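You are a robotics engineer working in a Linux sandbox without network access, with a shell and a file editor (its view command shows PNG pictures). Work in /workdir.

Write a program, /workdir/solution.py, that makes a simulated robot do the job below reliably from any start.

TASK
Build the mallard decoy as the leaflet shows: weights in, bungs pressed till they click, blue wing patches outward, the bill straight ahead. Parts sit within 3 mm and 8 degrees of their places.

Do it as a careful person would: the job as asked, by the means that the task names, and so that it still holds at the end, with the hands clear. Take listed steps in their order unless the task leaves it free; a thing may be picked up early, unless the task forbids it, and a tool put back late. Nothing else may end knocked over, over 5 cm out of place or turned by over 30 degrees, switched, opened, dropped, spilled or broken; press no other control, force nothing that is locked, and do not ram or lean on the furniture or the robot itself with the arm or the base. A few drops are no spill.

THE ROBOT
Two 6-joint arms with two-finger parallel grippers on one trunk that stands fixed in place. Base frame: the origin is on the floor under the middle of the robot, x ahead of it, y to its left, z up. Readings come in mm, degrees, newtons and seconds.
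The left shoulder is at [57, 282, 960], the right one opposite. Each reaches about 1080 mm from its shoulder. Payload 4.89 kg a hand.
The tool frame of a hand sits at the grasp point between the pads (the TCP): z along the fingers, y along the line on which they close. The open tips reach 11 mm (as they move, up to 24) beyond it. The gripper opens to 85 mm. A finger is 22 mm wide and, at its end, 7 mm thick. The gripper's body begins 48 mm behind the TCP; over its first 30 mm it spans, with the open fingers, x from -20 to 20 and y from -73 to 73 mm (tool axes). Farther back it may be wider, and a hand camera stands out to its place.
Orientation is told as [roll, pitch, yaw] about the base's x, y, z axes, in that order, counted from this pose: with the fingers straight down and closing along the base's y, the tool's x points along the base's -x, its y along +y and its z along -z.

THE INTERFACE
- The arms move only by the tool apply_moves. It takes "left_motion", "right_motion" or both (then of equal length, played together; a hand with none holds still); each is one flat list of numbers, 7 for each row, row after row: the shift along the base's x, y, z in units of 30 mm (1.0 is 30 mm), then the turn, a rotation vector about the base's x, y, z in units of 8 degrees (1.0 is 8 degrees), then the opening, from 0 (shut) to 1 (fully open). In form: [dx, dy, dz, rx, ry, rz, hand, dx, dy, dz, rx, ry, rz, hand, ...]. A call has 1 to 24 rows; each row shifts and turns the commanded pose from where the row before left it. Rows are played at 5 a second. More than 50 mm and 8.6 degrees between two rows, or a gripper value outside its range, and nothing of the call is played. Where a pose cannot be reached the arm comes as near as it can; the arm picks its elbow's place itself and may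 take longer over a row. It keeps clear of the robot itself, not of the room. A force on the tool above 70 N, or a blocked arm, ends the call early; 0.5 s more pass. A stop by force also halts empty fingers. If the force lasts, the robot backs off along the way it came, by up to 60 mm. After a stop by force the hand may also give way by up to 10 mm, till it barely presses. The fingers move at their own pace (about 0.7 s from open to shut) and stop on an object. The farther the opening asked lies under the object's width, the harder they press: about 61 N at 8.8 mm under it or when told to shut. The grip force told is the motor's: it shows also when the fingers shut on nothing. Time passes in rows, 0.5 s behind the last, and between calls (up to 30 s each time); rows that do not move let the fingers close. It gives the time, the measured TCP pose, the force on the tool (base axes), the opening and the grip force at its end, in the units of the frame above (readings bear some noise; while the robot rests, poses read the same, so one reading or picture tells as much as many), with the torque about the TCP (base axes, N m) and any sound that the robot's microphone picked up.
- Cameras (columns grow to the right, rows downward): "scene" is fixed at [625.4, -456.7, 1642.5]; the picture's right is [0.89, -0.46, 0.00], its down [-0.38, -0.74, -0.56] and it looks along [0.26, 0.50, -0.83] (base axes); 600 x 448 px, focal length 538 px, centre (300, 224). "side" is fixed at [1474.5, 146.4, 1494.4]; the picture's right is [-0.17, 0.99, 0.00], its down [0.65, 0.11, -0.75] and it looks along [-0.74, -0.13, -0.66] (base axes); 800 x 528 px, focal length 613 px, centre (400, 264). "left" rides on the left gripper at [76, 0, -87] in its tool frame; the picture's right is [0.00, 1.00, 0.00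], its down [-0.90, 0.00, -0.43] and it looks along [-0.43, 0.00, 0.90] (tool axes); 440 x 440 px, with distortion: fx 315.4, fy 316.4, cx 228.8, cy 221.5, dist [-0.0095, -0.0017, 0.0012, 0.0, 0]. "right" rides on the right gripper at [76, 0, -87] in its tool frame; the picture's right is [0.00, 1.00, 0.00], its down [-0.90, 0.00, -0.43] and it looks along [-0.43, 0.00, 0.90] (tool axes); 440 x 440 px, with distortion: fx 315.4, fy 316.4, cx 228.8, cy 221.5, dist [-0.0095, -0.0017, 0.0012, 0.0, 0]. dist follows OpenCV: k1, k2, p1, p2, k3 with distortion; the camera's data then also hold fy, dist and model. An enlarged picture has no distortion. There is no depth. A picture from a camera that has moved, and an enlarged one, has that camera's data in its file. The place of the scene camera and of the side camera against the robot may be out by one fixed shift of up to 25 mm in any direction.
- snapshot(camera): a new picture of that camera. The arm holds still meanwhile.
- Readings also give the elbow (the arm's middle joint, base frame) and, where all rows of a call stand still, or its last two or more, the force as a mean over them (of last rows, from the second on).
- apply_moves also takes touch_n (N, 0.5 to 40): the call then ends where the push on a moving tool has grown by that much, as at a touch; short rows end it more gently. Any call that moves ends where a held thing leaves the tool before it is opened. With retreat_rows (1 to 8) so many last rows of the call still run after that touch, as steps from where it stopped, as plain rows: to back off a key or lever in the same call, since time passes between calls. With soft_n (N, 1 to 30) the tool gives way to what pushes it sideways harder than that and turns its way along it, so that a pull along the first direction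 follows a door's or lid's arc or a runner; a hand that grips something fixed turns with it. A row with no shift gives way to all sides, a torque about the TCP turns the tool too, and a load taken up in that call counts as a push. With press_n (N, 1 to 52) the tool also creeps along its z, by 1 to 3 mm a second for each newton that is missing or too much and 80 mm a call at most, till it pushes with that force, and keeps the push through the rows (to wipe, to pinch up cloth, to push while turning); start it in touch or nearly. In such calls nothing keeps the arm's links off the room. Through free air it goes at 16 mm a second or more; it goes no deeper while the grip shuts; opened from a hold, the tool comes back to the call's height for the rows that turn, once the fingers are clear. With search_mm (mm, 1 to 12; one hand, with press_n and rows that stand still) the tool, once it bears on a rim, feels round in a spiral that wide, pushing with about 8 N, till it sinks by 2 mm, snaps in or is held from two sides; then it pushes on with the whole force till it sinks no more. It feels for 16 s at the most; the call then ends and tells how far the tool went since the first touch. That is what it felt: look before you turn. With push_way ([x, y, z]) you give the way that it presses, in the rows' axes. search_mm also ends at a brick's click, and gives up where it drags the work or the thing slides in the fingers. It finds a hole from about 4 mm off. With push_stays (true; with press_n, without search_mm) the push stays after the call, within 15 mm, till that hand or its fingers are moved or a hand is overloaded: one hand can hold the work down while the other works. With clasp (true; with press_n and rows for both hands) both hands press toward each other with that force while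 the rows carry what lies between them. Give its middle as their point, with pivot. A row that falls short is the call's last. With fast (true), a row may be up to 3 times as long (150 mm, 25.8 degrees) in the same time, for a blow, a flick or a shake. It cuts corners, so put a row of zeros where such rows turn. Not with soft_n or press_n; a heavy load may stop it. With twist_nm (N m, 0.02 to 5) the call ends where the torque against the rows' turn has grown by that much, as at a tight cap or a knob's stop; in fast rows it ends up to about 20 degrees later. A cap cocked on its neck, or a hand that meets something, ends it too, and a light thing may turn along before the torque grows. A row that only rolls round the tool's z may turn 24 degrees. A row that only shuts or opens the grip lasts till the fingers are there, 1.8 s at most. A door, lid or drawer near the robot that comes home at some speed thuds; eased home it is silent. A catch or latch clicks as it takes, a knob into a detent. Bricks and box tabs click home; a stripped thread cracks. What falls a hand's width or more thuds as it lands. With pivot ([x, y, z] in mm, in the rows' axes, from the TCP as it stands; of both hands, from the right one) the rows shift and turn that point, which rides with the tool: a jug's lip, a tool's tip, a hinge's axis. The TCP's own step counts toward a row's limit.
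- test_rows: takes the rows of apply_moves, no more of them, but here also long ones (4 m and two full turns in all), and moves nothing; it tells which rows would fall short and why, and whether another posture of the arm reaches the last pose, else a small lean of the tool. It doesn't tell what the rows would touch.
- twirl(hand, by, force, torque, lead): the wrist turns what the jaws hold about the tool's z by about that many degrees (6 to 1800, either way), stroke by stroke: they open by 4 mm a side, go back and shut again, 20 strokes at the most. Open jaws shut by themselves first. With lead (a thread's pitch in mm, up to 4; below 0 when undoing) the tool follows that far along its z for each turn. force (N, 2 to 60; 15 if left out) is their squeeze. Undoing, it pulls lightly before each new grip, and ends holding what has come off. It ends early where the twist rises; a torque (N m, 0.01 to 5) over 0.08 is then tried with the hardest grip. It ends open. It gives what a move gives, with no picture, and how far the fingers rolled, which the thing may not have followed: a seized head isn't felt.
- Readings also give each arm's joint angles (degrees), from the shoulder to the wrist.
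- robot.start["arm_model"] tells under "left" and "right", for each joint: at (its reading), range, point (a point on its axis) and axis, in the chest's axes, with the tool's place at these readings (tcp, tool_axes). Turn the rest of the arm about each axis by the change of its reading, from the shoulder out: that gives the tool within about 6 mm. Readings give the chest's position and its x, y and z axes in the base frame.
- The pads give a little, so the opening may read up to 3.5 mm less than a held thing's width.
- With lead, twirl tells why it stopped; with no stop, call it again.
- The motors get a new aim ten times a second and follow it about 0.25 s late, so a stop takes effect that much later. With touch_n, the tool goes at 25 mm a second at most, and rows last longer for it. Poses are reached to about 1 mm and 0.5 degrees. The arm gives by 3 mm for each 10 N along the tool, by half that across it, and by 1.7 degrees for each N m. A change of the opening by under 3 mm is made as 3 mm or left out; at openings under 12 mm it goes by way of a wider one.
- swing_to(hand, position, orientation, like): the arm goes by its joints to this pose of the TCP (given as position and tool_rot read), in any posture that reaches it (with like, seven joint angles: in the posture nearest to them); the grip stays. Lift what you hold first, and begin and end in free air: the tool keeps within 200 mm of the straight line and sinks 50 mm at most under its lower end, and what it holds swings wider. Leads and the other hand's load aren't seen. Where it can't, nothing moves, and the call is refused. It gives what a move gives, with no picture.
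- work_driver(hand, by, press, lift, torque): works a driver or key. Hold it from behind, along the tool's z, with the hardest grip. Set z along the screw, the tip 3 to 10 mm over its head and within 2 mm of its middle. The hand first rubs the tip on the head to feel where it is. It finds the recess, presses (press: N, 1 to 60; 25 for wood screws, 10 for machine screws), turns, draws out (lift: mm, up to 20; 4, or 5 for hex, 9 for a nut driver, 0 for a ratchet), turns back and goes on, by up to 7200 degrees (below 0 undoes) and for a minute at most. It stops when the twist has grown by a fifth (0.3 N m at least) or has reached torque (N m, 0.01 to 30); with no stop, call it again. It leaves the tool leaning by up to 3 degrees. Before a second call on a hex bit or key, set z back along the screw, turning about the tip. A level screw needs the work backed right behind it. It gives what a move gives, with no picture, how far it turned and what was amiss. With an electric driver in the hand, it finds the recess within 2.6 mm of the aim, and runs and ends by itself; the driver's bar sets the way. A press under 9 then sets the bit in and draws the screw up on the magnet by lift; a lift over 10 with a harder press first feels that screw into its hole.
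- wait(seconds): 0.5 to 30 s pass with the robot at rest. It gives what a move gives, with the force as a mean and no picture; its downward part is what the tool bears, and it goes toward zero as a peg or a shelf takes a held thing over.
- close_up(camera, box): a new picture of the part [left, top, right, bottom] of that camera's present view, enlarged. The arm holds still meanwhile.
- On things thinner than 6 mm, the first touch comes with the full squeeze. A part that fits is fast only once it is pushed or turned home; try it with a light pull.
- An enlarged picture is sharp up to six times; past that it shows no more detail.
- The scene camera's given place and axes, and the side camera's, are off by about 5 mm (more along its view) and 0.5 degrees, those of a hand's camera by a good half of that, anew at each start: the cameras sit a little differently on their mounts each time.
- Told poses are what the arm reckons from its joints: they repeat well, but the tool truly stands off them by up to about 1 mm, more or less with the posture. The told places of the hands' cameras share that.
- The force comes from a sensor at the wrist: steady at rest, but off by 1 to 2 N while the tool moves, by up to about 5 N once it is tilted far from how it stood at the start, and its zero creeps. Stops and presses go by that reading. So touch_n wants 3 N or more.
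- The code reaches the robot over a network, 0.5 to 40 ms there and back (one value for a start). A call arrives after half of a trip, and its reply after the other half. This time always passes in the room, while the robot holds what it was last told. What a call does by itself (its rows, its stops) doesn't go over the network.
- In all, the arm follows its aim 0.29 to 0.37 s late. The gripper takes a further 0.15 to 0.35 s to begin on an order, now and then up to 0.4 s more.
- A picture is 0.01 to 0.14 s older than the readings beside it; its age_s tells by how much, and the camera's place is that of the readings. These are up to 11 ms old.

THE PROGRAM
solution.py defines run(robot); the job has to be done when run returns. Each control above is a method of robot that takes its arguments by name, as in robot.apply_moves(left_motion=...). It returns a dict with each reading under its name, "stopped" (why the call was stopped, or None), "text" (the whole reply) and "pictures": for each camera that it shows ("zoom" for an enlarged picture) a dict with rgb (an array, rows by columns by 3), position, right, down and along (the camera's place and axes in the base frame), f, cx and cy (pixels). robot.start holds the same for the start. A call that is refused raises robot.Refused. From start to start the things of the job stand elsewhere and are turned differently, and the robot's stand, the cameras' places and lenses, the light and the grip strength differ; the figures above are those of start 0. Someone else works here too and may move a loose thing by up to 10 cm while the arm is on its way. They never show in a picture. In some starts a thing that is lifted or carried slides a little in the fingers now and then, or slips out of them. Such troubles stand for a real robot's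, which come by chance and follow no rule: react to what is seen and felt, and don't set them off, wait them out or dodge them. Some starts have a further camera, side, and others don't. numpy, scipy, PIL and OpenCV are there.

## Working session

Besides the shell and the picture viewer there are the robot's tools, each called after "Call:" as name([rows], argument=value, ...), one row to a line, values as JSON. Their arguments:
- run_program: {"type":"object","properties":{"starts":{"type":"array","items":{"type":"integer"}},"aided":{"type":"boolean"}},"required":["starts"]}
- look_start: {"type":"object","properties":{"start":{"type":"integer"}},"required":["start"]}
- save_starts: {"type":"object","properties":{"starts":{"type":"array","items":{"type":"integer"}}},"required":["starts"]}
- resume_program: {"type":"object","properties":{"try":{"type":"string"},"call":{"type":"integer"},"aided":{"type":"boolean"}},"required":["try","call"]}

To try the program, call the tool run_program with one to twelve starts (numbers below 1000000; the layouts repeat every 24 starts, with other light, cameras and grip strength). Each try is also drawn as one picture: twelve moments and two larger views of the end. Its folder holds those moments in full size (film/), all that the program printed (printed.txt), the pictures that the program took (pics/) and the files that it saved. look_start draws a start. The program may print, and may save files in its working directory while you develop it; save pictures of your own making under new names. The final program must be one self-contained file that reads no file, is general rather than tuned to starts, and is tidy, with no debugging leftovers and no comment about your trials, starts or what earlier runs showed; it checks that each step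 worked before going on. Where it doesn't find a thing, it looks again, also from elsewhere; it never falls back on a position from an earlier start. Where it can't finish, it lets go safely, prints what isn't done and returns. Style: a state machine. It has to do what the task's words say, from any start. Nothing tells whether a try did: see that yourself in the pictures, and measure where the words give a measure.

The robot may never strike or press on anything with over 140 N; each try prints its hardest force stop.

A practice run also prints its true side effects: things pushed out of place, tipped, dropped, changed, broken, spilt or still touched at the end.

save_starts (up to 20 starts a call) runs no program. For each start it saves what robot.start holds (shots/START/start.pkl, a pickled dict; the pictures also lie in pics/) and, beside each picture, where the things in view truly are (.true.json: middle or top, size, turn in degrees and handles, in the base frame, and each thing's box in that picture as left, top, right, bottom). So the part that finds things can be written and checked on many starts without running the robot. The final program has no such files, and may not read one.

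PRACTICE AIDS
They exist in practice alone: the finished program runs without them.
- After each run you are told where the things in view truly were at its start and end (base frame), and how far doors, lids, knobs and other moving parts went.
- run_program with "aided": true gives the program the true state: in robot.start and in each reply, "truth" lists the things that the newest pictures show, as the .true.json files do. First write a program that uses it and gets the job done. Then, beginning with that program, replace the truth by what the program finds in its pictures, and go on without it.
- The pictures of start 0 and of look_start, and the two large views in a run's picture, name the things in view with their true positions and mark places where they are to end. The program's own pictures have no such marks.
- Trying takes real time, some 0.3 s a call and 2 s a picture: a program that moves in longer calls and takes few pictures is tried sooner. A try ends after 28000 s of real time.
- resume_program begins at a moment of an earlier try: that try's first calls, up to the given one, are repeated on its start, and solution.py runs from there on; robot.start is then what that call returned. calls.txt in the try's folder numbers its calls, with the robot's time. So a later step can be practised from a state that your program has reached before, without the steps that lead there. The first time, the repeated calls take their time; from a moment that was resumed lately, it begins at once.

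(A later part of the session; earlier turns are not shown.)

```bash
cd /workdir; for f in sub.py lib.py aid.py data.py hooks.py build.sh resume.sh show.py x3.py; do echo "#### $f"; cat dev/$f; done
```

```text
#### sub.py
def sub(path, a, b):
    path=path if path.startswith('/') else __import__('glob').glob('/workdir/src/'+path+'_*.py')[0]
    s=open(path).read(); assert s.count(a)==1,(path,a,s.count(a)); open(path,'w').write(s.replace(a,b))
#### lib.py
import glob,pickle,time,sys
for _f in sorted(glob.glob('/workdir/src/0[1-8]*.py')): exec(compile(open(_f).read(),_f,'exec'))
sys.path.insert(0,'/workdir/dev')
from mont import mont
np.set_printoptions(precision=2,suppress=True,linewidth=200)
def overlay(view,shape,where,others=(),k=2,im=None):
    if im is None: im=cv2.resize(np.clip(view.image,0,255).astype(np.uint8),None,fx=k,fy=k,interpolation=cv2.INTER_CUBIC)
    sc=Scan(view,shape,where,where,1,others)
    if len(sc.points):
        o,t=sc.nearest(.35)
        for u,a,b in zip(view.pixels(sc.points),o,t):
            cv2.circle(im,tuple((((u+.5)*k-.5)*16).astype(int).tolist()),22,(0,255,0) if b>.15 and abs(a)<max(.3,.8*sc.pixel) else (255,0,0),-1,cv2.LINE_AA,4)
    return im
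VERBOSE=False
def note(text,*a,**k):
    if VERBOSE: print('   ',text)
#### aid.py
NAMES={'decoy body':(BODY,(0,0,0)),'dowel block':(BLOCK,(0,0,0)),'ballast weight':(WEIGHT,(0,0,0)),'wooden bung':(BUNG,(0,0,0)),'decoy tail':(TAIL,(17.7,0,0)),'left wing':(LEFT_WING,(26.92,.33,0)),'right wing':(RIGHT_WING,(26.92,-.33,0)),'neck dowel':(DOWEL,(0,0,0)),'neck ring':(RING,(0,0,0)),'decoy head':(HEAD,(-30,0,0))}
def true_things(truth):
    out=[]
    for t in truth:
        if t['name'] in NAMES:
            k,o=NAMES[t['name']]; out.append(Thing(k,shift(t['centre'][0],t['centre'][1],t['foot_top_z'][0])@turn(z=t['yaw'])@shift(*o)))
    return out
def true_leaflet(truth,ground):
    for t in truth:
        if t['name']=='decoy leaflet':
            P=vectors(*np.meshgrid(np.arange(MAP_SIZE[0])+MAP_CORNER[0],np.arange(MAP_SIZE[1])+MAP_CORNER[1],indexing='ij'),0)
            L=moved(inv(shift(*t['centre'][:2])@turn(z=t['yaw']+90)),P.reshape(-1,3)).reshape(P.shape)
            ground+=np.where(np.abs(L[...,1])<205,np.clip((L[...,0]+85)*2.7,0,270),0).astype(np.float32)
#### data.py
exec(open('/workdir/dev/show.py').read().split("if __name__")[0])
exec(open('/workdir/dev/aid.py').read())
RUNS=[r.split("/")[-1] for r in sorted(glob.glob("/workdir/runs/0*_*")) if glob.glob(r+"/records.pkl") and r.split("/")[-1][:3] not in ("013",)]
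def seen_in(R):
    seen=[]
    for r in R:
        for t in r['truth']:
            if not any(t['name']==o['name'] and norm(np.subtract(t['centre'],o['centre']))<5 for o in seen): seen.append(t)
    return seen
def ground_of(v,z=740):
    u,w=np.meshgrid(np.arange(440),np.arange(440)); d=vectors((u-v.centre[0])/v.focal,(w-v.centre[1])/v.focal,1)@v.camera[:3,:3].T
    return v.eye+d*((z-v.eye[2])/d[...,2:])
#### hooks.py


# dev hooks
import pickle, time, traceback
np.set_printoptions(precision=2, suppress=True, linewidth=200)
RECORDS, LAST = [], {'truth': [], 'calls': 0, 'time': 0, 'all': {}}
LOG = []
def say(text): LOG.append(text)
def brief():
    open('log.txt', 'w').write('\n'.join(LOG) + '\n')
    out, last = '', None
    for l in LOG:
        w = l.split()
        if l.startswith('=='):
            if w[1] == 'FETCH' and w[2] != last: out += f' |{w[2]}:'; last = w[2]
            if w[1] != 'PLAN': out += ' ' + w[1]
        elif 'left the tool' in l: out += ' <slip>'
        elif 'INJECT' in l: out += ' <inject>'
        elif 'thud' in l: out += ' <thud>'
        elif '!!' in l: out += ' <' + l[18:90] + '>'
        elif 'astray' in l: out += ' <astray>'
    print(out.replace('FETCH GRASP CARRY ALIGN SEAT CHECK', 'ok').replace('FETCH GRASP CARRY', 'pick').replace('ALIGN SEAT CHECK', 'put'))
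class Spy:
    def __init__(s, robot): s.r = robot; s.start = robot.start; s.Refused = robot.Refused
    def __getattr__(s, name):
        def call(**k):
            r = getattr(s.r, name)(**k); LAST['calls'] += 1; LAST['time'] = r.get('time_s', LAST['time'])
            if r.get('pictures'): LAST['truth'] = r.get('truth') or []; LAST['picture'] = list(r['pictures'].values())[0]
            if r.get('stopped') and 'as much as was asked' not in r['stopped']: say('      !! stopped: ' + r['stopped'])
            for line in r['text'].split('\n'):
                if any(w in line.lower() for w in ('sound', 'click', 'thud', 'heard')): say('      ~~ ' + line[:300])
            return r
        return call
def note(text, builder=None, view=None, fit=None):
    if builder: STATES.__setitem__(LAST['calls'], (text.split()[1], freeze(builder)))
    if builder: text += f"   [call {LAST['calls']} t {LAST['time']} cpu {time.process_time():.0f}]"
    if view is not None:
        p = LAST['picture']
        RECORDS.append(dict(text=text, call=LAST['calls'], png=cv2.imencode('.png', p['rgb'])[1], f=p['f'], cx=p['cx'], cy=p['cy'], camera=view.camera, tool=view.in_the_way[0][1],
            opening=[a.opening for a in LAST['builder'].arms if np.allclose(a.pose, view.in_the_way[0][1], atol=30)][0], truth=LAST['truth'],
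            fit=fit and (fit[0].name, fit[1], [([k.name for k in ALL if k.shape is s][0], w) for s, w in (fit[2] if len(fit) > 2 else [])])))
        text = f"#{len(RECORDS) - 1} " + text
    say(text if builder else '    ' + text)
ALL = (BODY, LEAFLET, BLOCK, WEIGHT, BUNG, TAIL, LEFT_WING, RIGHT_WING, DOWEL, RING, HEAD)
def compare(b, *parts):
    seen = []
    for r in RECORDS[-8:][::-1]:
        for t in r['truth']:
            if not any(t['name'] == o['name'] and norm(np.subtract(t['centre'], o['centre'])) < 5 for o in seen): seen.append(t)
    out = []
    for p in parts or b.world.things():
        c = [t for t in seen if t['name'] in NAMES and NAMES[t['name']][0] is p.kind]
        if c:
            t = min(c, key=lambda t: norm(p.middle() - t['centre'])); out.append(f"{p.kind.name} d{norm(p.middle() - t['centre']):.0f} t{t['tilt']}/{tilt(p.pose):.0f}")
    if out: say('    TRUTH ' + ' | '.join(out))
import io, zlib, base64
STATES = {}
def _known(spy):
    d = {('k', k.name): k for k in ALL}; d.update({('s', i): s for i, s in enumerate(STEPS)}); d[('r', 0)] = spy
    d.update({('c', c.__name__): c for c in (Arm, World, Thing, Plan, Hold, Errand, Builder, State)})
    return d
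def freeze(b):
    ids = {id(v): k for k, v in _known(b.robot).items()}; f = io.BytesIO()
    class P(pickle.Pickler):
        def persistent_id(s, o): return ids.get(id(o))
        def reducer_override(s, o):
            if type(o) in (State, Errand): return getattr, (type(o), o.name)
            if type(o) is dict or isinstance(o, type): return NotImplemented
            return NotImplemented
    for a in b.arms: a.reply = {k: v for k, v in a.reply.items() if k != 'pictures'}; a.lens = dict(a.lens, rgb=np.zeros((440, 440, 3), np.uint8))
    P(f).dump(b); return zlib.compress(f.getvalue(), 1)
def thaw(blob, spy):
    d = _known(spy)
    class U(pickle.Unpickler):
        def persistent_load(s, k): return d[tuple(k)]
    return U(io.BytesIO(zlib.decompress(blob))).load()
RESUME = None
def experiment(b): return None
def run(robot):
    spy = Spy(robot)
    try:
        if RESUME:
            b = thaw(base64.b64decode(RESUME[2]), spy); LAST['builder'] = b; LAST['calls'] = RESUME[0]; b.visits.clear()
            state = experiment(b) or State[RESUME[1]]
            b.run(state)
        else:
            b = LAST['builder'] = Builder(spy); b.run()
    except Exception: print(traceback.format_exc())
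    finally: brief(); pickle.dump(RECORDS, open('records.pkl', 'wb')); pickle.dump(STATES, open('states.pkl', 'wb'))
#### build.sh
#!/bin/bash
cd /workdir
if [ "$1" = final ]; then cat src/0*.py | grep -v '# dev$' > solution.py; else cat src/0*.py dev/aid.py dev/hooks.py $2 > solution.py; fi
python3 -c "compile(open('solution.py').read(),'s','exec')" && wc -l solution.py
#### resume.sh
#!/bin/bash
# resume.sh RUN CALL [extra]
cd /workdir; dev/build.sh dev $3
python3 - <<PY
import pickle,base64,glob
S=pickle.load(open(glob.glob('runs/*$1')[-1]+'/states.pkl','rb')); n,b=S[$2]
open('solution.py','a').write(f"\nRESUME = ($2, {n!r}, {base64.b64encode(b)!r})\n"); print(n,len(b))
PY
#### show.py
# show.py RUN i j k ... : overlays of records
exec(open('/workdir/dev/lib.py').read())
ALL = {k.name:k for k in (BODY, LEAFLET, BLOCK, WEIGHT, BUNG, TAIL, LEFT_WING, RIGHT_WING, DOWEL, RING, HEAD)}
def view_of(r):
    return View(dict(rgb=cv2.imdecode(r['png'],1),f=r['f'],cx=r['cx'],cy=r['cy']),r['camera'],[(hand_shape(round(r['opening'])),r['tool'])])
def load(run): return pickle.load(open(glob.glob(f'/workdir/runs/*{run}')[-1]+'/records.pkl','rb'))
if __name__=='__main__':
    R=load(sys.argv[1]); ims=[]; labs=[]
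    for a in sys.argv[2:]:
        r=R[int(a.rstrip('r'))]; v=view_of(r)
        ims.append(overlay(v,ALL[r['fit'][0]].shape,r['fit'][1],[(ALL[n].shape,w) for n,w in r['fit'][2]]) if r['fit'] and a[-1]!='r' else v.image.astype(np.uint8)); labs.append(a+' '+r['text'][:40])
    mont(ims,'/tmp/m.png',min(len(ims),3 if len(ims) in (5,6,9) else 4),600 if len(ims)<7 else 480,labs)
#### x3.py
# drops parts on purpose, to practise the recovery
RNG = None; DROPPED = set(); ODDS = 0.55
def _rng(b):
    global RNG
    if RNG is None: RNG = np.random.default_rng(int(abs(b.robot.start['left_position'][0] * 1000 + b.robot.start['right_position'][1] * 10)))
    return RNG
def _drop(b, arm, poses, pace):
    rng = _rng(b); steps, last = [], arm.pose
    for g in poses:
        st = np.r_[g[:3, 3] - last[:3, 3], untwist(g @ inv(last))[3:]]; c = int(max(norm(st[:3]) / pace, norm(st[3:]) / 8)) + 1
        steps += [st / c / (30, 30, 30, 8, 8, 8)] * c; last = g
    k = int(rng.integers(1, len(steps) + 1)); steps = steps[:k + 1]; wide = min(arm.opening + 14, 85) / 85
    rows = [[*s, 0 if i < k - 1 else wide] for i, s in enumerate(steps)] + [[0] * 6 + [wide]] * 3
    arm.load = None
    for f in range(0, len(rows), 24): arm.read(b.robot.apply_moves(**{arm.name + '_motion': np.ravel(rows[f:f + 24]).tolist()}))
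    arm.order = wide * 85; say(f'INJECT at {arm.pose[:3, 3]}'); raise Mishap
_carry = Builder.carry
def carry(b):
    key = len(b.world.seated)
    if key not in DROPPED:
        DROPPED.add(key)
        if _rng(b).random() < ODDS:
            arm = b.arm
            over = shift(z=b.step.meets - b.step.let_go + 35) @ b.job.goal @ b.job.hold.grip
            _drop(b, arm, route(b.world, arm, over) if _rng(b).random() < 0.8 else [shift(z=1) @ arm.pose], 28)
    return _carry(b)
Builder.carry = carry
```

```bash
cd /workdir; sed -n 78,145p src/06_planner.py; for r in 48 49 50 51 53 55 57 58; do echo "=== $r"; grep -E "INJECT|found [a-z]|examined|TRUTH|== (SURVEY|EXAMINE|GIVE)" runs/019_start$r/log.txt | cut -c1-190 | tail -n +13 | head -22; done
```

```text
        closings = [(axis @ lean, cost) for axis in (turn(), turn(z=90), turn(x=90)) for lean, cost in leans]
    points, found = kind.shape.points, []
    for (closing, cost), angle in product(closings, range(0, 360, 15)):
        frame = closing @ turn(y=angle)
        rise = (lying @ frame)[2]
        if rise[2] < -0.65 and abs(rise[1]) < 0.55:
            x, _, z = (points @ frame[:3, :3]).T
            places = vectors(*np.meshgrid(np.arange(x.min(), x.max() + 2, 4), 0,
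                                          np.arange(z.min() + 7, min(z.max() + 6, z.min() + 55), 3))).reshape(-1, 3)
            tips = np.tile(frame, (len(places), 1, 1))
            tips[:, :3, 3] = moved(frame, places)
            off_middle = norm((places - points.mean(0) @ frame[:3, :3] - (0, 0, 7))[:, ::2], axis=1)
            found.append(bite(kind.shape, tips, 2 + cost + (off_middle / 20) ** 2, 1 + len(points) // 1500))
    found = Grips.joined(found)
    return Grips.joined([found, Grips(found.tools @ turn(z=180), found.widths, found.costs)])


def likenesses(kind):
    """The turns about the upright axis that leave a kind of part as it was."""
    return spins(24 if kind.is_round else 1)


@lru_cache(maxsize=None)
def all_upright_grips(kind):
    """The grips with which a part can be stood upright on the table."""
    usual = grips(kind)
    found = Grips.joined([Grips(spin @ usual.tools, usual.widths, usual.costs) for spin in likenesses(kind)]
                         + [odd_grips(kind, np.eye(4))])
    lowest = by_width(found.widths, lambda which, width: moved(found.tools[which], hand_corners(width))[..., 2].min(1))
    return found[lowest > 1.5]


def by_width(widths, measure):
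    """Takes a measure for one group of nearly equal widths after the other."""
    result, groups = np.zeros(widths.shape), np.rint(widths / 2) * 2
    for width in np.unique(groups):
        result[groups == width] = measure(groups == width, width)
    return result


def hand_corners(opening):
    return np.concatenate([solid.reshape(-1, 3) for solid in hand_shape(opening, PICK_SWEEP).solids[:4]])


@lru_cache(maxsize=None)
def finger_boxes(width, sweep):
    """The middles and half sizes of the boxes round the three pieces of each finger."""
    corners = [solid.reshape(-1, 3) for solid in hand_shape(width, sweep).solids[:6]]
    return np.float32([((each.min(0) + each.max(0)) / 2, np.ptp(each, axis=0) / 2) for each in corners])


def hands_gap(givers, takers):
    """For pairs of grips on one part: the least gap between the fingers of the two hands."""
    second = np.float32(inv(givers.tools) @ takers.tools)
    turned = second[:, :3, :3]
    own, other = np.float32(np.eye(3) + 0 * turned), turned.swapaxes(1, 2)
    axes = np.concatenate([own, other, unit(np.cross(own[:, None], other[:, :, None])).reshape(-1, 9, 3)], 1)

    def shadows(directions, widths, sweep):
        sizes, which = np.unique(np.rint(widths / 2) * 2, return_inverse=True)
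        boxes = np.array([finger_boxes(size, sweep) for size in sizes])[which]
        return directions @ boxes[:, :, 0].swapaxes(1, 2), np.abs(directions) @ boxes[:, :, 1].swapaxes(1, 2)

    middles, halves = shadows(axes, givers.widths, RELEASE_SWEEP)
    others, other_halves = shadows(axes @ turned, takers.widths, PICK_SWEEP)
    others += axes @ second[:, :3, 3:]
    return np.min([(np.abs(middles - others[..., [box]]) - halves - other_halves[..., [box]]).max(1)
                   for box in range(6)], (0, 2))
=== 48
    TRUTH body d1 t0/0 | dowel block d1 t0/0 | dowel d1 t0/0 | right wing d1 t0/0 | head d1 t0/0 | left wing d2 t0/0 | tail d1 t0/0 | ring d1 t0/0 | bung d1 t0/0 | bung d1 t0/0 | weight d1 t
INJECT at [810.8 138.6 881.8]
== SURVEY weight   [call 47 t 103.1 cpu 19]
    body found q 0.90 support 0.95 n 1439 at [875.19 189.76 740.13   0.     0.    90.91] from [875.44 189.22 739.95   0.     0.    90.42]
    found dowel block q 0.82 s 3649 at [715.07 -66.74 749.95] tilt 0 True
    found weight q 0.92 s 1208 at [782.96  62.87 749.15] tilt 89 True
    TRUTH body d0 t0/0 | dowel block d1 t0/0 | dowel d1 t0/0 | right wing d1 t0/0 | head d1 t0/0 | left wing d2 t0/0 | tail d1 t0/0 | ring d1 t0/0 | bung d1 t0/0 | bung d1 t0/0 | weight d1 t
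== EXAMINE weight   [call 71 t 157.7 cpu 28]
    examined: 0.70 n 711 at [783.98  63.66 749.25] tilt 90
    TRUTH weight d0 t90/90
INJECT at [894.7 193.6 877.7]
== SURVEY weight   [call 110 t 255.5 cpu 46]
    body found q 0.85 support 0.95 n 1319 at [875.3  189.66 739.97   0.     0.    90.89] from [875.61 189.02 740.28   0.     0.    91.  ]
    found dowel block q 0.89 s 6386 at [715.28 -67.79 750.28] tilt 0 True
    found weight q 0.94 s 1295 at [989.05 242.96 749.29] tilt 90 True
    TRUTH body d1 t0/0 | dowel block d1 t0/0 | dowel d1 t0/0 | right wing d1 t0/0 | head d1 t0/0 | left wing d2 t0/0 | tail d1 t0/0 | ring d1 t0/0 | bung d1 t0/0 | bung d1 t0/0 | weight d1 t
== EXAMINE weight   [call 133 t 314.6 cpu 54]
    examined: 0.90 n 659 at [989.19 243.41 748.96] tilt 90
    TRUTH weight d1 t90/90
INJECT at [691.2 151.6 878.5]
== SURVEY bung   [call 197 t 448.7 cpu 69]
    body found q 0.88 support 0.95 n 1319 at [875.32 189.87 739.92   0.     0.    90.91] from [875.75 188.28 740.28   0.     0.    91.14]
=== 49
    TRUTH body d3 t0/0 | dowel block d2 t0/0 | dowel d2 t0/0 | head d2 t0/0 | tail d2 t0/0 | right wing d1 t0/0 | left wing d1 t0/0 | ring d2 t0/0 | bung d2 t0/0 | bung d2 t0/0 | weight d1 t
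INJECT at [770.  -27.2 834. ]
== SURVEY weight   [call 44 t 88.8 cpu 18]
    body found q 0.91 support 0.84 n 1505 at [ 911.33 -124.82  741.     -0.     -0.    -98.18] from [ 911.68 -125.18  740.85   -0.     -0.    -98.93]
    found dowel block q 0.88 s 6899 at [ 739.01 -272.99  750.85] tilt 0 True
    found weight q 0.93 s 1271 at [ 764.12 -102.32  751.73] tilt 97 True
    TRUTH body d3 t0/0 | dowel block d3 t0/0 | dowel d3 t0/0 | head d2 t0/0 | tail d2 t0/0 | right wing d1 t0/0 | left wing d1 t0/0 | ring d2 t0/0 | bung d2 t0/0 | bung d2 t0/0 | weight d1 t
== EXAMINE weight   [call 68 t 144.9 cpu 28]
    examined: 0.83 n 744 at [ 763.56 -102.82  749.38] tilt 90
    TRUTH weight d1 t90/90
INJECT at [870.6 -35.5 876.7]
== SURVEY bung   [call 128 t 284.3 cpu 51]
    body found q 0.89 support 0.87 n 1246 at [ 911.62 -124.96  740.63    0.      0.    -98.25] from [ 912.13 -124.    740.1    -0.     -0.    -99.02]
    found dowel block q 0.86 s 6610 at [ 740.08 -273.71  750.1 ] tilt 0 True
    found bung q 0.74 s 1397 at [785.55 -79.11 751.75] tilt 169 True
    TRUTH body d3 t0/0 | dowel block d2 t0/0 | dowel d2 t0/0 | head d2 t0/0 | tail d2 t0/0 | right wing d1 t0/0 | left wing d2 t0/0 | ring d2 t0/0 | bung d2 t0/0 | bung d4 t180/169 | weight 
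== EXAMINE bung   [call 149 t 330.6 cpu 59]
    examined: 0.78 n 690 at [786.73 -80.54 749.96] tilt 177
    TRUTH bung d1 t180/177
== SURVEY bung   [call 188 t 419.8 cpu 72]
    body found q 0.82 support 0.82 n 1394 at [ 911.49 -125.1   740.79    0.      0.    -98.25] from [ 911.95 -123.69  740.39   -0.     -0.    -99.  ]
    found dowel block q 0.83 s 6431 at [ 739.55 -273.46  750.39] tilt 0 True
=== 50
    TRUTH body d1 t0/0 | dowel block d1 t0/0 | dowel d1 t0/0 | right wing d2 t0/0 | head d2 t0/0 | left wing d1 t0/0 | tail d2 t0/0 | ring d1 t0/0 | bung d1 t0/0 | bung d1 t0/0 | weight d1 t
INJECT at [749.1  94.1 887.4]
== SURVEY weight   [call 46 t 97.5 cpu 19]
    body found q 0.89 support 0.92 n 1446 at [867.79 105.21 739.77   0.     0.   -81.41] from [867.01 105.62 739.41   0.     0.   -81.15]
    found dowel block q 0.85 s 5627 at [679.38   4.28 749.41] tilt 0 True
    found weight q 0.92 s 1228 at [774.5   27.61 749.03] tilt 89 True
    TRUTH body d1 t0/0 | dowel block d2 t0/0 | dowel d2 t0/0 | right wing d2 t0/0 | head d2 t0/0 | left wing d1 t0/0 | tail d2 t0/0 | ring d1 t0/0 | bung d1 t0/0 | bung d1 t0/0 | weight d2 t
== EXAMINE weight   [call 70 t 152.3 cpu 28]
    examined: 0.76 n 742 at [774.77  27.21 748.29] tilt 90
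    TRUTH weight d1 t90/90
INJECT at [761.3  45.6 816.2]
== SURVEY weight   [call 107 t 234.6 cpu 47]
    body found q 0.85 support 0.91 n 1160 at [867.78 104.53 739.35   0.    -0.   -81.5 ] from [867.33 104.22 739.78   0.     0.   -81.59]
    found dowel block q 0.86 s 3743 at [678.99   3.46 749.78] tilt 0 True
    found weight q 0.89 s 732 at [766.03  39.91 750.74] tilt 100 True
    TRUTH body d1 t0/0 | dowel block d1 t0/0 | dowel d1 t0/0 | right wing d2 t0/0 | head d1 t0/0 | left wing d1 t0/0 | tail d1 t0/0 | ring d1 t0/0 | bung d1 t0/0 | bung d1 t0/0 | weight d2 t
== EXAMINE weight   [call 128 t 284.4 cpu 56]
    examined: 0.59 n 683 at [764.83  39.61 748.97] tilt 90
    TRUTH weight d0 t90/90
INJECT at [860.8 195.3 881.2]
== SURVEY bung   [call 166 t 363.3 cpu 69]
    body found q 0.88 support 0.91 n 1161 at [867.87 104.55 739.33   0.    -0.   -81.41] from [866.65 105.84 739.86   0.     0.   -81.37]
=== 51
    TRUTH body d1 t0/0 | dowel block d1 t0/0 | dowel d1 t0/0 | head d1 t0/0 | right wing d2 t0/0 | tail d1 t0/0 | left wing d1 t0/0 | ring d1 t0/0 | bung d1 t0/0 | bung d2 t0/0 | weight d1 t
INJECT at [650.5 221.7 831.9]
== SURVEY weight   [call 62 t 124.0 cpu 20]
    body found q 0.90 support 0.88 n 1054 at [869.92 -16.77 739.65   0.    -0.   -89.99] from [869.49 -15.48 739.87  -0.    -0.   -90.42]
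    found dowel block q 0.85 s 8941 at [ 708.34 -222.69  749.87] tilt 0 True
    found weight q 0.73 s 600 at [652.2  220.1  755.62] tilt 4 True
    TRUTH body d0 t0/0 | dowel block d1 t0/0 | dowel d1 t0/0 | head d1 t0/0 | right wing d2 t0/0 | tail d1 t0/0 | left wing d1 t0/0 | ring d1 t0/0 | bung d2 t0/0 | bung d2 t0/0 | weight d2 t
== EXAMINE weight   [call 85 t 185.5 cpu 29]
    examined: 0.77 n 670 at [651.21 220.92 754.97] tilt 1
    TRUTH weight d0 t0/1
INJECT at [898.6 -32.4 875. ]
== SURVEY bung   [call 120 t 256.4 cpu 36]
    body found q 0.86 support 0.86 n 1058 at [870.07 -16.59 739.92   0.    -0.   -89.93] from [869.43 -16.58 739.95  -0.    -0.   -91.51]
    found dowel block q 0.84 s 8558 at [ 708.94 -223.07  749.95] tilt 0 True
    found bung q 0.85 s 1448 at [876.77 -58.05 809.99] tilt 37 True
    TRUTH body d1 t0/0 | dowel block d1 t0/0 | dowel d1 t0/0 | head d1 t0/0 | right wing d2 t0/0 | tail d1 t0/0 | left wing d1 t0/0 | ring d1 t0/0 | bung d2 t0/0 | bung d3 t70/37 | weight d1
== EXAMINE bung   [call 140 t 302.6 cpu 45]
    examined: 0.37
== SURVEY bung   [call 151 t 334.6 cpu 47]
    body found q 0.84 support 0.86 n 1352 at [870.06 -16.57 739.9    0.    -0.   -89.91] from [869.78 -15.48 739.95   0.     0.   -89.14]
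    found dowel block q 0.82 s 5454 at [ 708.15 -223.05  749.95] tilt 0 True
    body found q 0.85 support 0.85 n 2404 at [870.03 -16.62 739.88   0.    -0.   -89.95] from [869.97 -16.48 739.95   0.     0.   -89.9 ]
=== 53
    TRUTH body d0 t0/0 | dowel block d1 t0/0 | dowel d1 t0/0 | head d1 t0/0 | left wing d3 t0/0 | right wing d2 t0/0 | tail d2 t0/0 | ring d0 t0/0 | bung d1 t0/0 | bung d2 t0/0 | weight d1 t
INJECT at [865.5 204.  885.5]
== SURVEY weight   [call 46 t 95.2 cpu 17]
    body found q 0.88 support 0.94 n 1321 at [854.     0.13 739.2    0.     0.   -94.06] from [854.47   1.46 739.19  -0.    -0.   -94.15]
    found dowel block q 0.85 s 7985 at [ 701.63 -148.81  749.19] tilt 0 True
    found weight q 0.94 s 1286 at [750.44 310.92 749.47] tilt 93 True
    TRUTH body d0 t0/0 | dowel block d1 t0/0 | dowel d1 t0/0 | head d1 t0/0 | left wing d3 t0/0 | right wing d2 t0/0 | tail d2 t0/0 | ring d0 t0/0 | bung d1 t0/0 | bung d2 t0/0 | weight d1 t
== EXAMINE weight   [call 70 t 148.3 cpu 26]
    examined: 0.82 n 729 at [749.47 311.05 747.53] tilt 90
    TRUTH weight d2 t90/90
INJECT at [778.2 277.6 868. ]
== SURVEY weight   [call 105 t 227.2 cpu 44]
    body found q 0.89 support 0.96 n 1020 at [854.02   0.06 739.06   0.     0.   -94.11] from [855.09   1.41 738.94  -0.    -0.   -94.43]
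    found dowel block q 0.80 s 6700 at [ 701.45 -149.18  748.94] tilt 0 True
    found weight q 0.94 s 1184 at [767.97 284.24 748.82] tilt 94 True
    TRUTH body d1 t0/0 | dowel block d1 t0/0 | dowel d1 t0/0 | head d1 t0/0 | left wing d3 t0/0 | right wing d3 t0/0 | tail d2 t0/0 | ring d1 t0/0 | bung d2 t0/0 | bung d2 t0/0 | weight d0 t
== EXAMINE weight   [call 128 t 283.7 cpu 52]
    examined: 0.88 n 724 at [767.21 283.88 747.13] tilt 90
    TRUTH weight d2 t90/90
INJECT at [890.9 213.4 875.1]
== SURVEY bung   [call 164 t 362.1 cpu 64]
    body found q 0.89 support 0.94 n 1010 at [854.07   0.24 739.01   0.     0.   -94.12] from [854.14   1.07 738.82  -0.    -0.   -94.37]
=== 55
    TRUTH body d2 t0/0 | dowel block d1 t0/0 | dowel d1 t0/0 | left wing d1 t0/0 | head d2 t0/0 | right wing d1 t0/0 | tail d1 t0/0 | ring d1 t0/0 | bung d1 t0/0 | bung d1 t0/0 | weight d2 t
INJECT at [689.1 209.4 832.3]
== SURVEY weight   [call 46 t 99.0 cpu 17]
    body found q 0.88 support 0.96 n 1440 at [866.06  94.   739.84   0.     0.   -89.22] from [866.17  94.94 739.78   0.     0.   -88.95]
    found dowel block q 0.84 s 4345 at [698.1  -32.39 749.78] tilt 0 True
    found weight q 0.71 s 659 at [687.81 211.13 755.96] tilt 2 True
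    TRUTH body d2 t0/0 | dowel block d2 t0/0 | dowel d2 t0/0 | left wing d1 t0/0 | head d2 t0/0 | right wing d1 t0/0 | tail d1 t0/0 | ring d1 t0/0 | bung d1 t0/0 | bung d1 t0/0 | weight d1 t
== EXAMINE weight   [call 69 t 149.8 cpu 26]
    examined: 0.92 n 663 at [688.8  210.27 755.8 ] tilt 1
    TRUTH weight d1 t0/1
INJECT at [766.4  71.8 882.8]
== SURVEY weight   [call 106 t 227.0 cpu 33]
    body found q 0.88 support 0.95 n 1149 at [866.36  93.84 739.69   0.     0.   -89.38] from [865.73  94.07 739.85  -0.    -0.   -90.18]
    found dowel block q 0.86 s 4346 at [698.1  -32.55 749.85] tilt 0 True
    found weight q 0.92 s 997 at [774.1   60.45 749.32] tilt 92 True
    TRUTH body d1 t0/0 | dowel block d2 t0/0 | dowel d2 t0/0 | left wing d1 t0/0 | head d2 t0/0 | right wing d1 t0/0 | tail d1 t0/0 | ring d1 t0/0 | bung d1 t0/0 | bung d1 t0/0 | weight d1 t
== EXAMINE weight   [call 129 t 285.0 cpu 41]
    examined: 0.79 n 694 at [773.53  60.37 749.52] tilt 90
    TRUTH weight d2 t90/90
INJECT at [835.3  77.9 870.6]
== SURVEY bung   [call 187 t 411.3 cpu 57]
    body found q 0.85 support 0.89 n 1264 at [866.08  94.1  739.75   0.     0.   -89.35] from [866.23  94.36 739.88   0.     0.   -88.82]
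=== 57
    TRUTH body d2 t0/0 | dowel block d1 t0/0 | dowel d1 t0/0 | right wing d0 t0/0 | left wing d2 t0/0 | head d1 t0/0 | tail d1 t0/0 | ring d2 t0/0 | bung d1 t0/0 | bung d2 t0/0 | weight d2 t
INJECT at [821.9 -56.6 878.1]
== SURVEY weight   [call 44 t 94.2 cpu 18]
    body found q 0.90 support 0.86 n 1449 at [849.92 -76.6  741.04  -0.     0.    81.13] from [849.88 -76.22 740.45   0.     0.    80.76]
    found dowel block q 0.80 s 4875 at [ 694.89 -216.42  750.45] tilt 0 True
    found weight q 0.55 s 505 at [811.5  -47.5  815.87] tilt 4 True
    TRUTH body d1 t0/0 | dowel block d1 t0/0 | dowel d1 t0/0 | right wing d0 t0/0 | left wing d2 t0/0 | head d1 t0/0 | tail d1 t0/0 | ring d2 t0/0 | bung d1 t0/0 | bung d2 t0/0 | weight d2 t
== EXAMINE weight   [call 68 t 145.9 cpu 26]
    examined: 0.94 n 586 at [810.05 -46.85 815.99] tilt 0
    TRUTH weight d0 t0/0
INJECT at [969.6 169.6 832.6]
== SURVEY weight   [call 105 t 224.2 cpu 34]
    body found q 0.86 support 0.83 n 1162 at [850.18 -76.21 740.27   0.     0.    81.01] from [850.02 -76.42 740.43   0.     0.    80.57]
    found dowel block q 0.82 s 8155 at [ 694.91 -217.02  750.43] tilt 0 True
    found weight q 0.94 s 1379 at [991.5  182.71 749.93] tilt 91 True
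    TRUTH body d1 t0/0 | dowel block d1 t0/0 | dowel d1 t0/0 | right wing d0 t0/0 | left wing d2 t0/0 | head d1 t0/0 | tail d1 t0/0 | ring d2 t0/0 | bung d1 t0/0 | bung d2 t0/0 | weight d3 t
== EXAMINE weight   [call 127 t 278.0 cpu 42]
    examined: 0.83 n 731 at [991.05 183.58 748.78] tilt 90
    TRUTH weight d1 t90/90
INJECT at [929.6 245.6 827. ]
== SURVEY bung   [call 197 t 432.1 cpu 57]
    body found q 0.87 support 0.81 n 1286 at [848.78 -76.19 740.55  -0.     0.    81.44] from [848.77 -77.34 740.39   0.     0.    81.69]
=== 58
    TRUTH body d1 t0/0 | dowel block d2 t0/0 | dowel d2 t0/0 | right wing d2 t0/0 | left wing d2 t0/0 | head d2 t0/0 | tail d2 t0/0 | ring d1 t0/0 | bung d1 t0/0 | bung d1 t0/0 | weight d1 t
INJECT at [882.4  44.4 885.3]
== SURVEY weight   [call 46 t 97.2 cpu 18]
    body found q 0.84 support 0.92 n 1356 at [921.46   5.   738.6    0.     0.    89.23] from [921.37   2.53 739.04   0.     0.    89.47]
    found dowel block q 0.85 s 4695 at [717.95 -93.63 749.04] tilt 0 True
    found weight q 0.66 s 780 at [872.05  68.98 813.87] tilt 177 True
    TRUTH body d2 t0/0 | dowel block d1 t0/0 | dowel d1 t0/0 | right wing d2 t0/0 | left wing d2 t0/0 | head d2 t0/0 | tail d2 t0/0 | ring d1 t0/0 | bung d1 t0/0 | bung d1 t0/0 | weight d1 t
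== EXAMINE weight   [call 70 t 151.7 cpu 28]
    examined: 0.90 n 669 at [871.57  69.16 815.48] tilt 0
    TRUTH weight d1 t0/0
INJECT at [838.9 346.4 889.4]
== SURVEY weight   [call 106 t 223.9 cpu 33]
    body found q 0.88 support 0.91 n 1045 at [921.45   4.88 739.22   0.     0.    89.19] from [921.69   3.53 739.45   0.     0.    89.19]
    found dowel block q 0.82 s 6642 at [717.77 -92.68 749.45] tilt 0 True
    found weight q 0.93 s 862 at [928.81 355.46 749.3 ] tilt 90 True
    TRUTH body d1 t0/0 | dowel block d1 t0/0 | dowel d1 t0/0 | right wing d2 t0/0 | left wing d2 t0/0 | head d1 t0/0 | tail d1 t0/0 | ring d0 t0/0 | bung d0 t0/0 | bung d1 t0/0 | weight d1 t
== EXAMINE weight   [call 128 t 275.4 cpu 42]
    examined: 0.92 n 691 at [928.71 355.84 748.3 ] tilt 90
    TRUTH weight d1 t90/90
INJECT at [940.5 286.4 878. ]
== SURVEY bung   [call 183 t 387.5 cpu 54]
    body found q 0.87 support 0.89 n 1132 at [920.81   4.95 739.2   -0.     0.    89.31] from [920.77   3.34 739.59   0.     0.    89.46]
```

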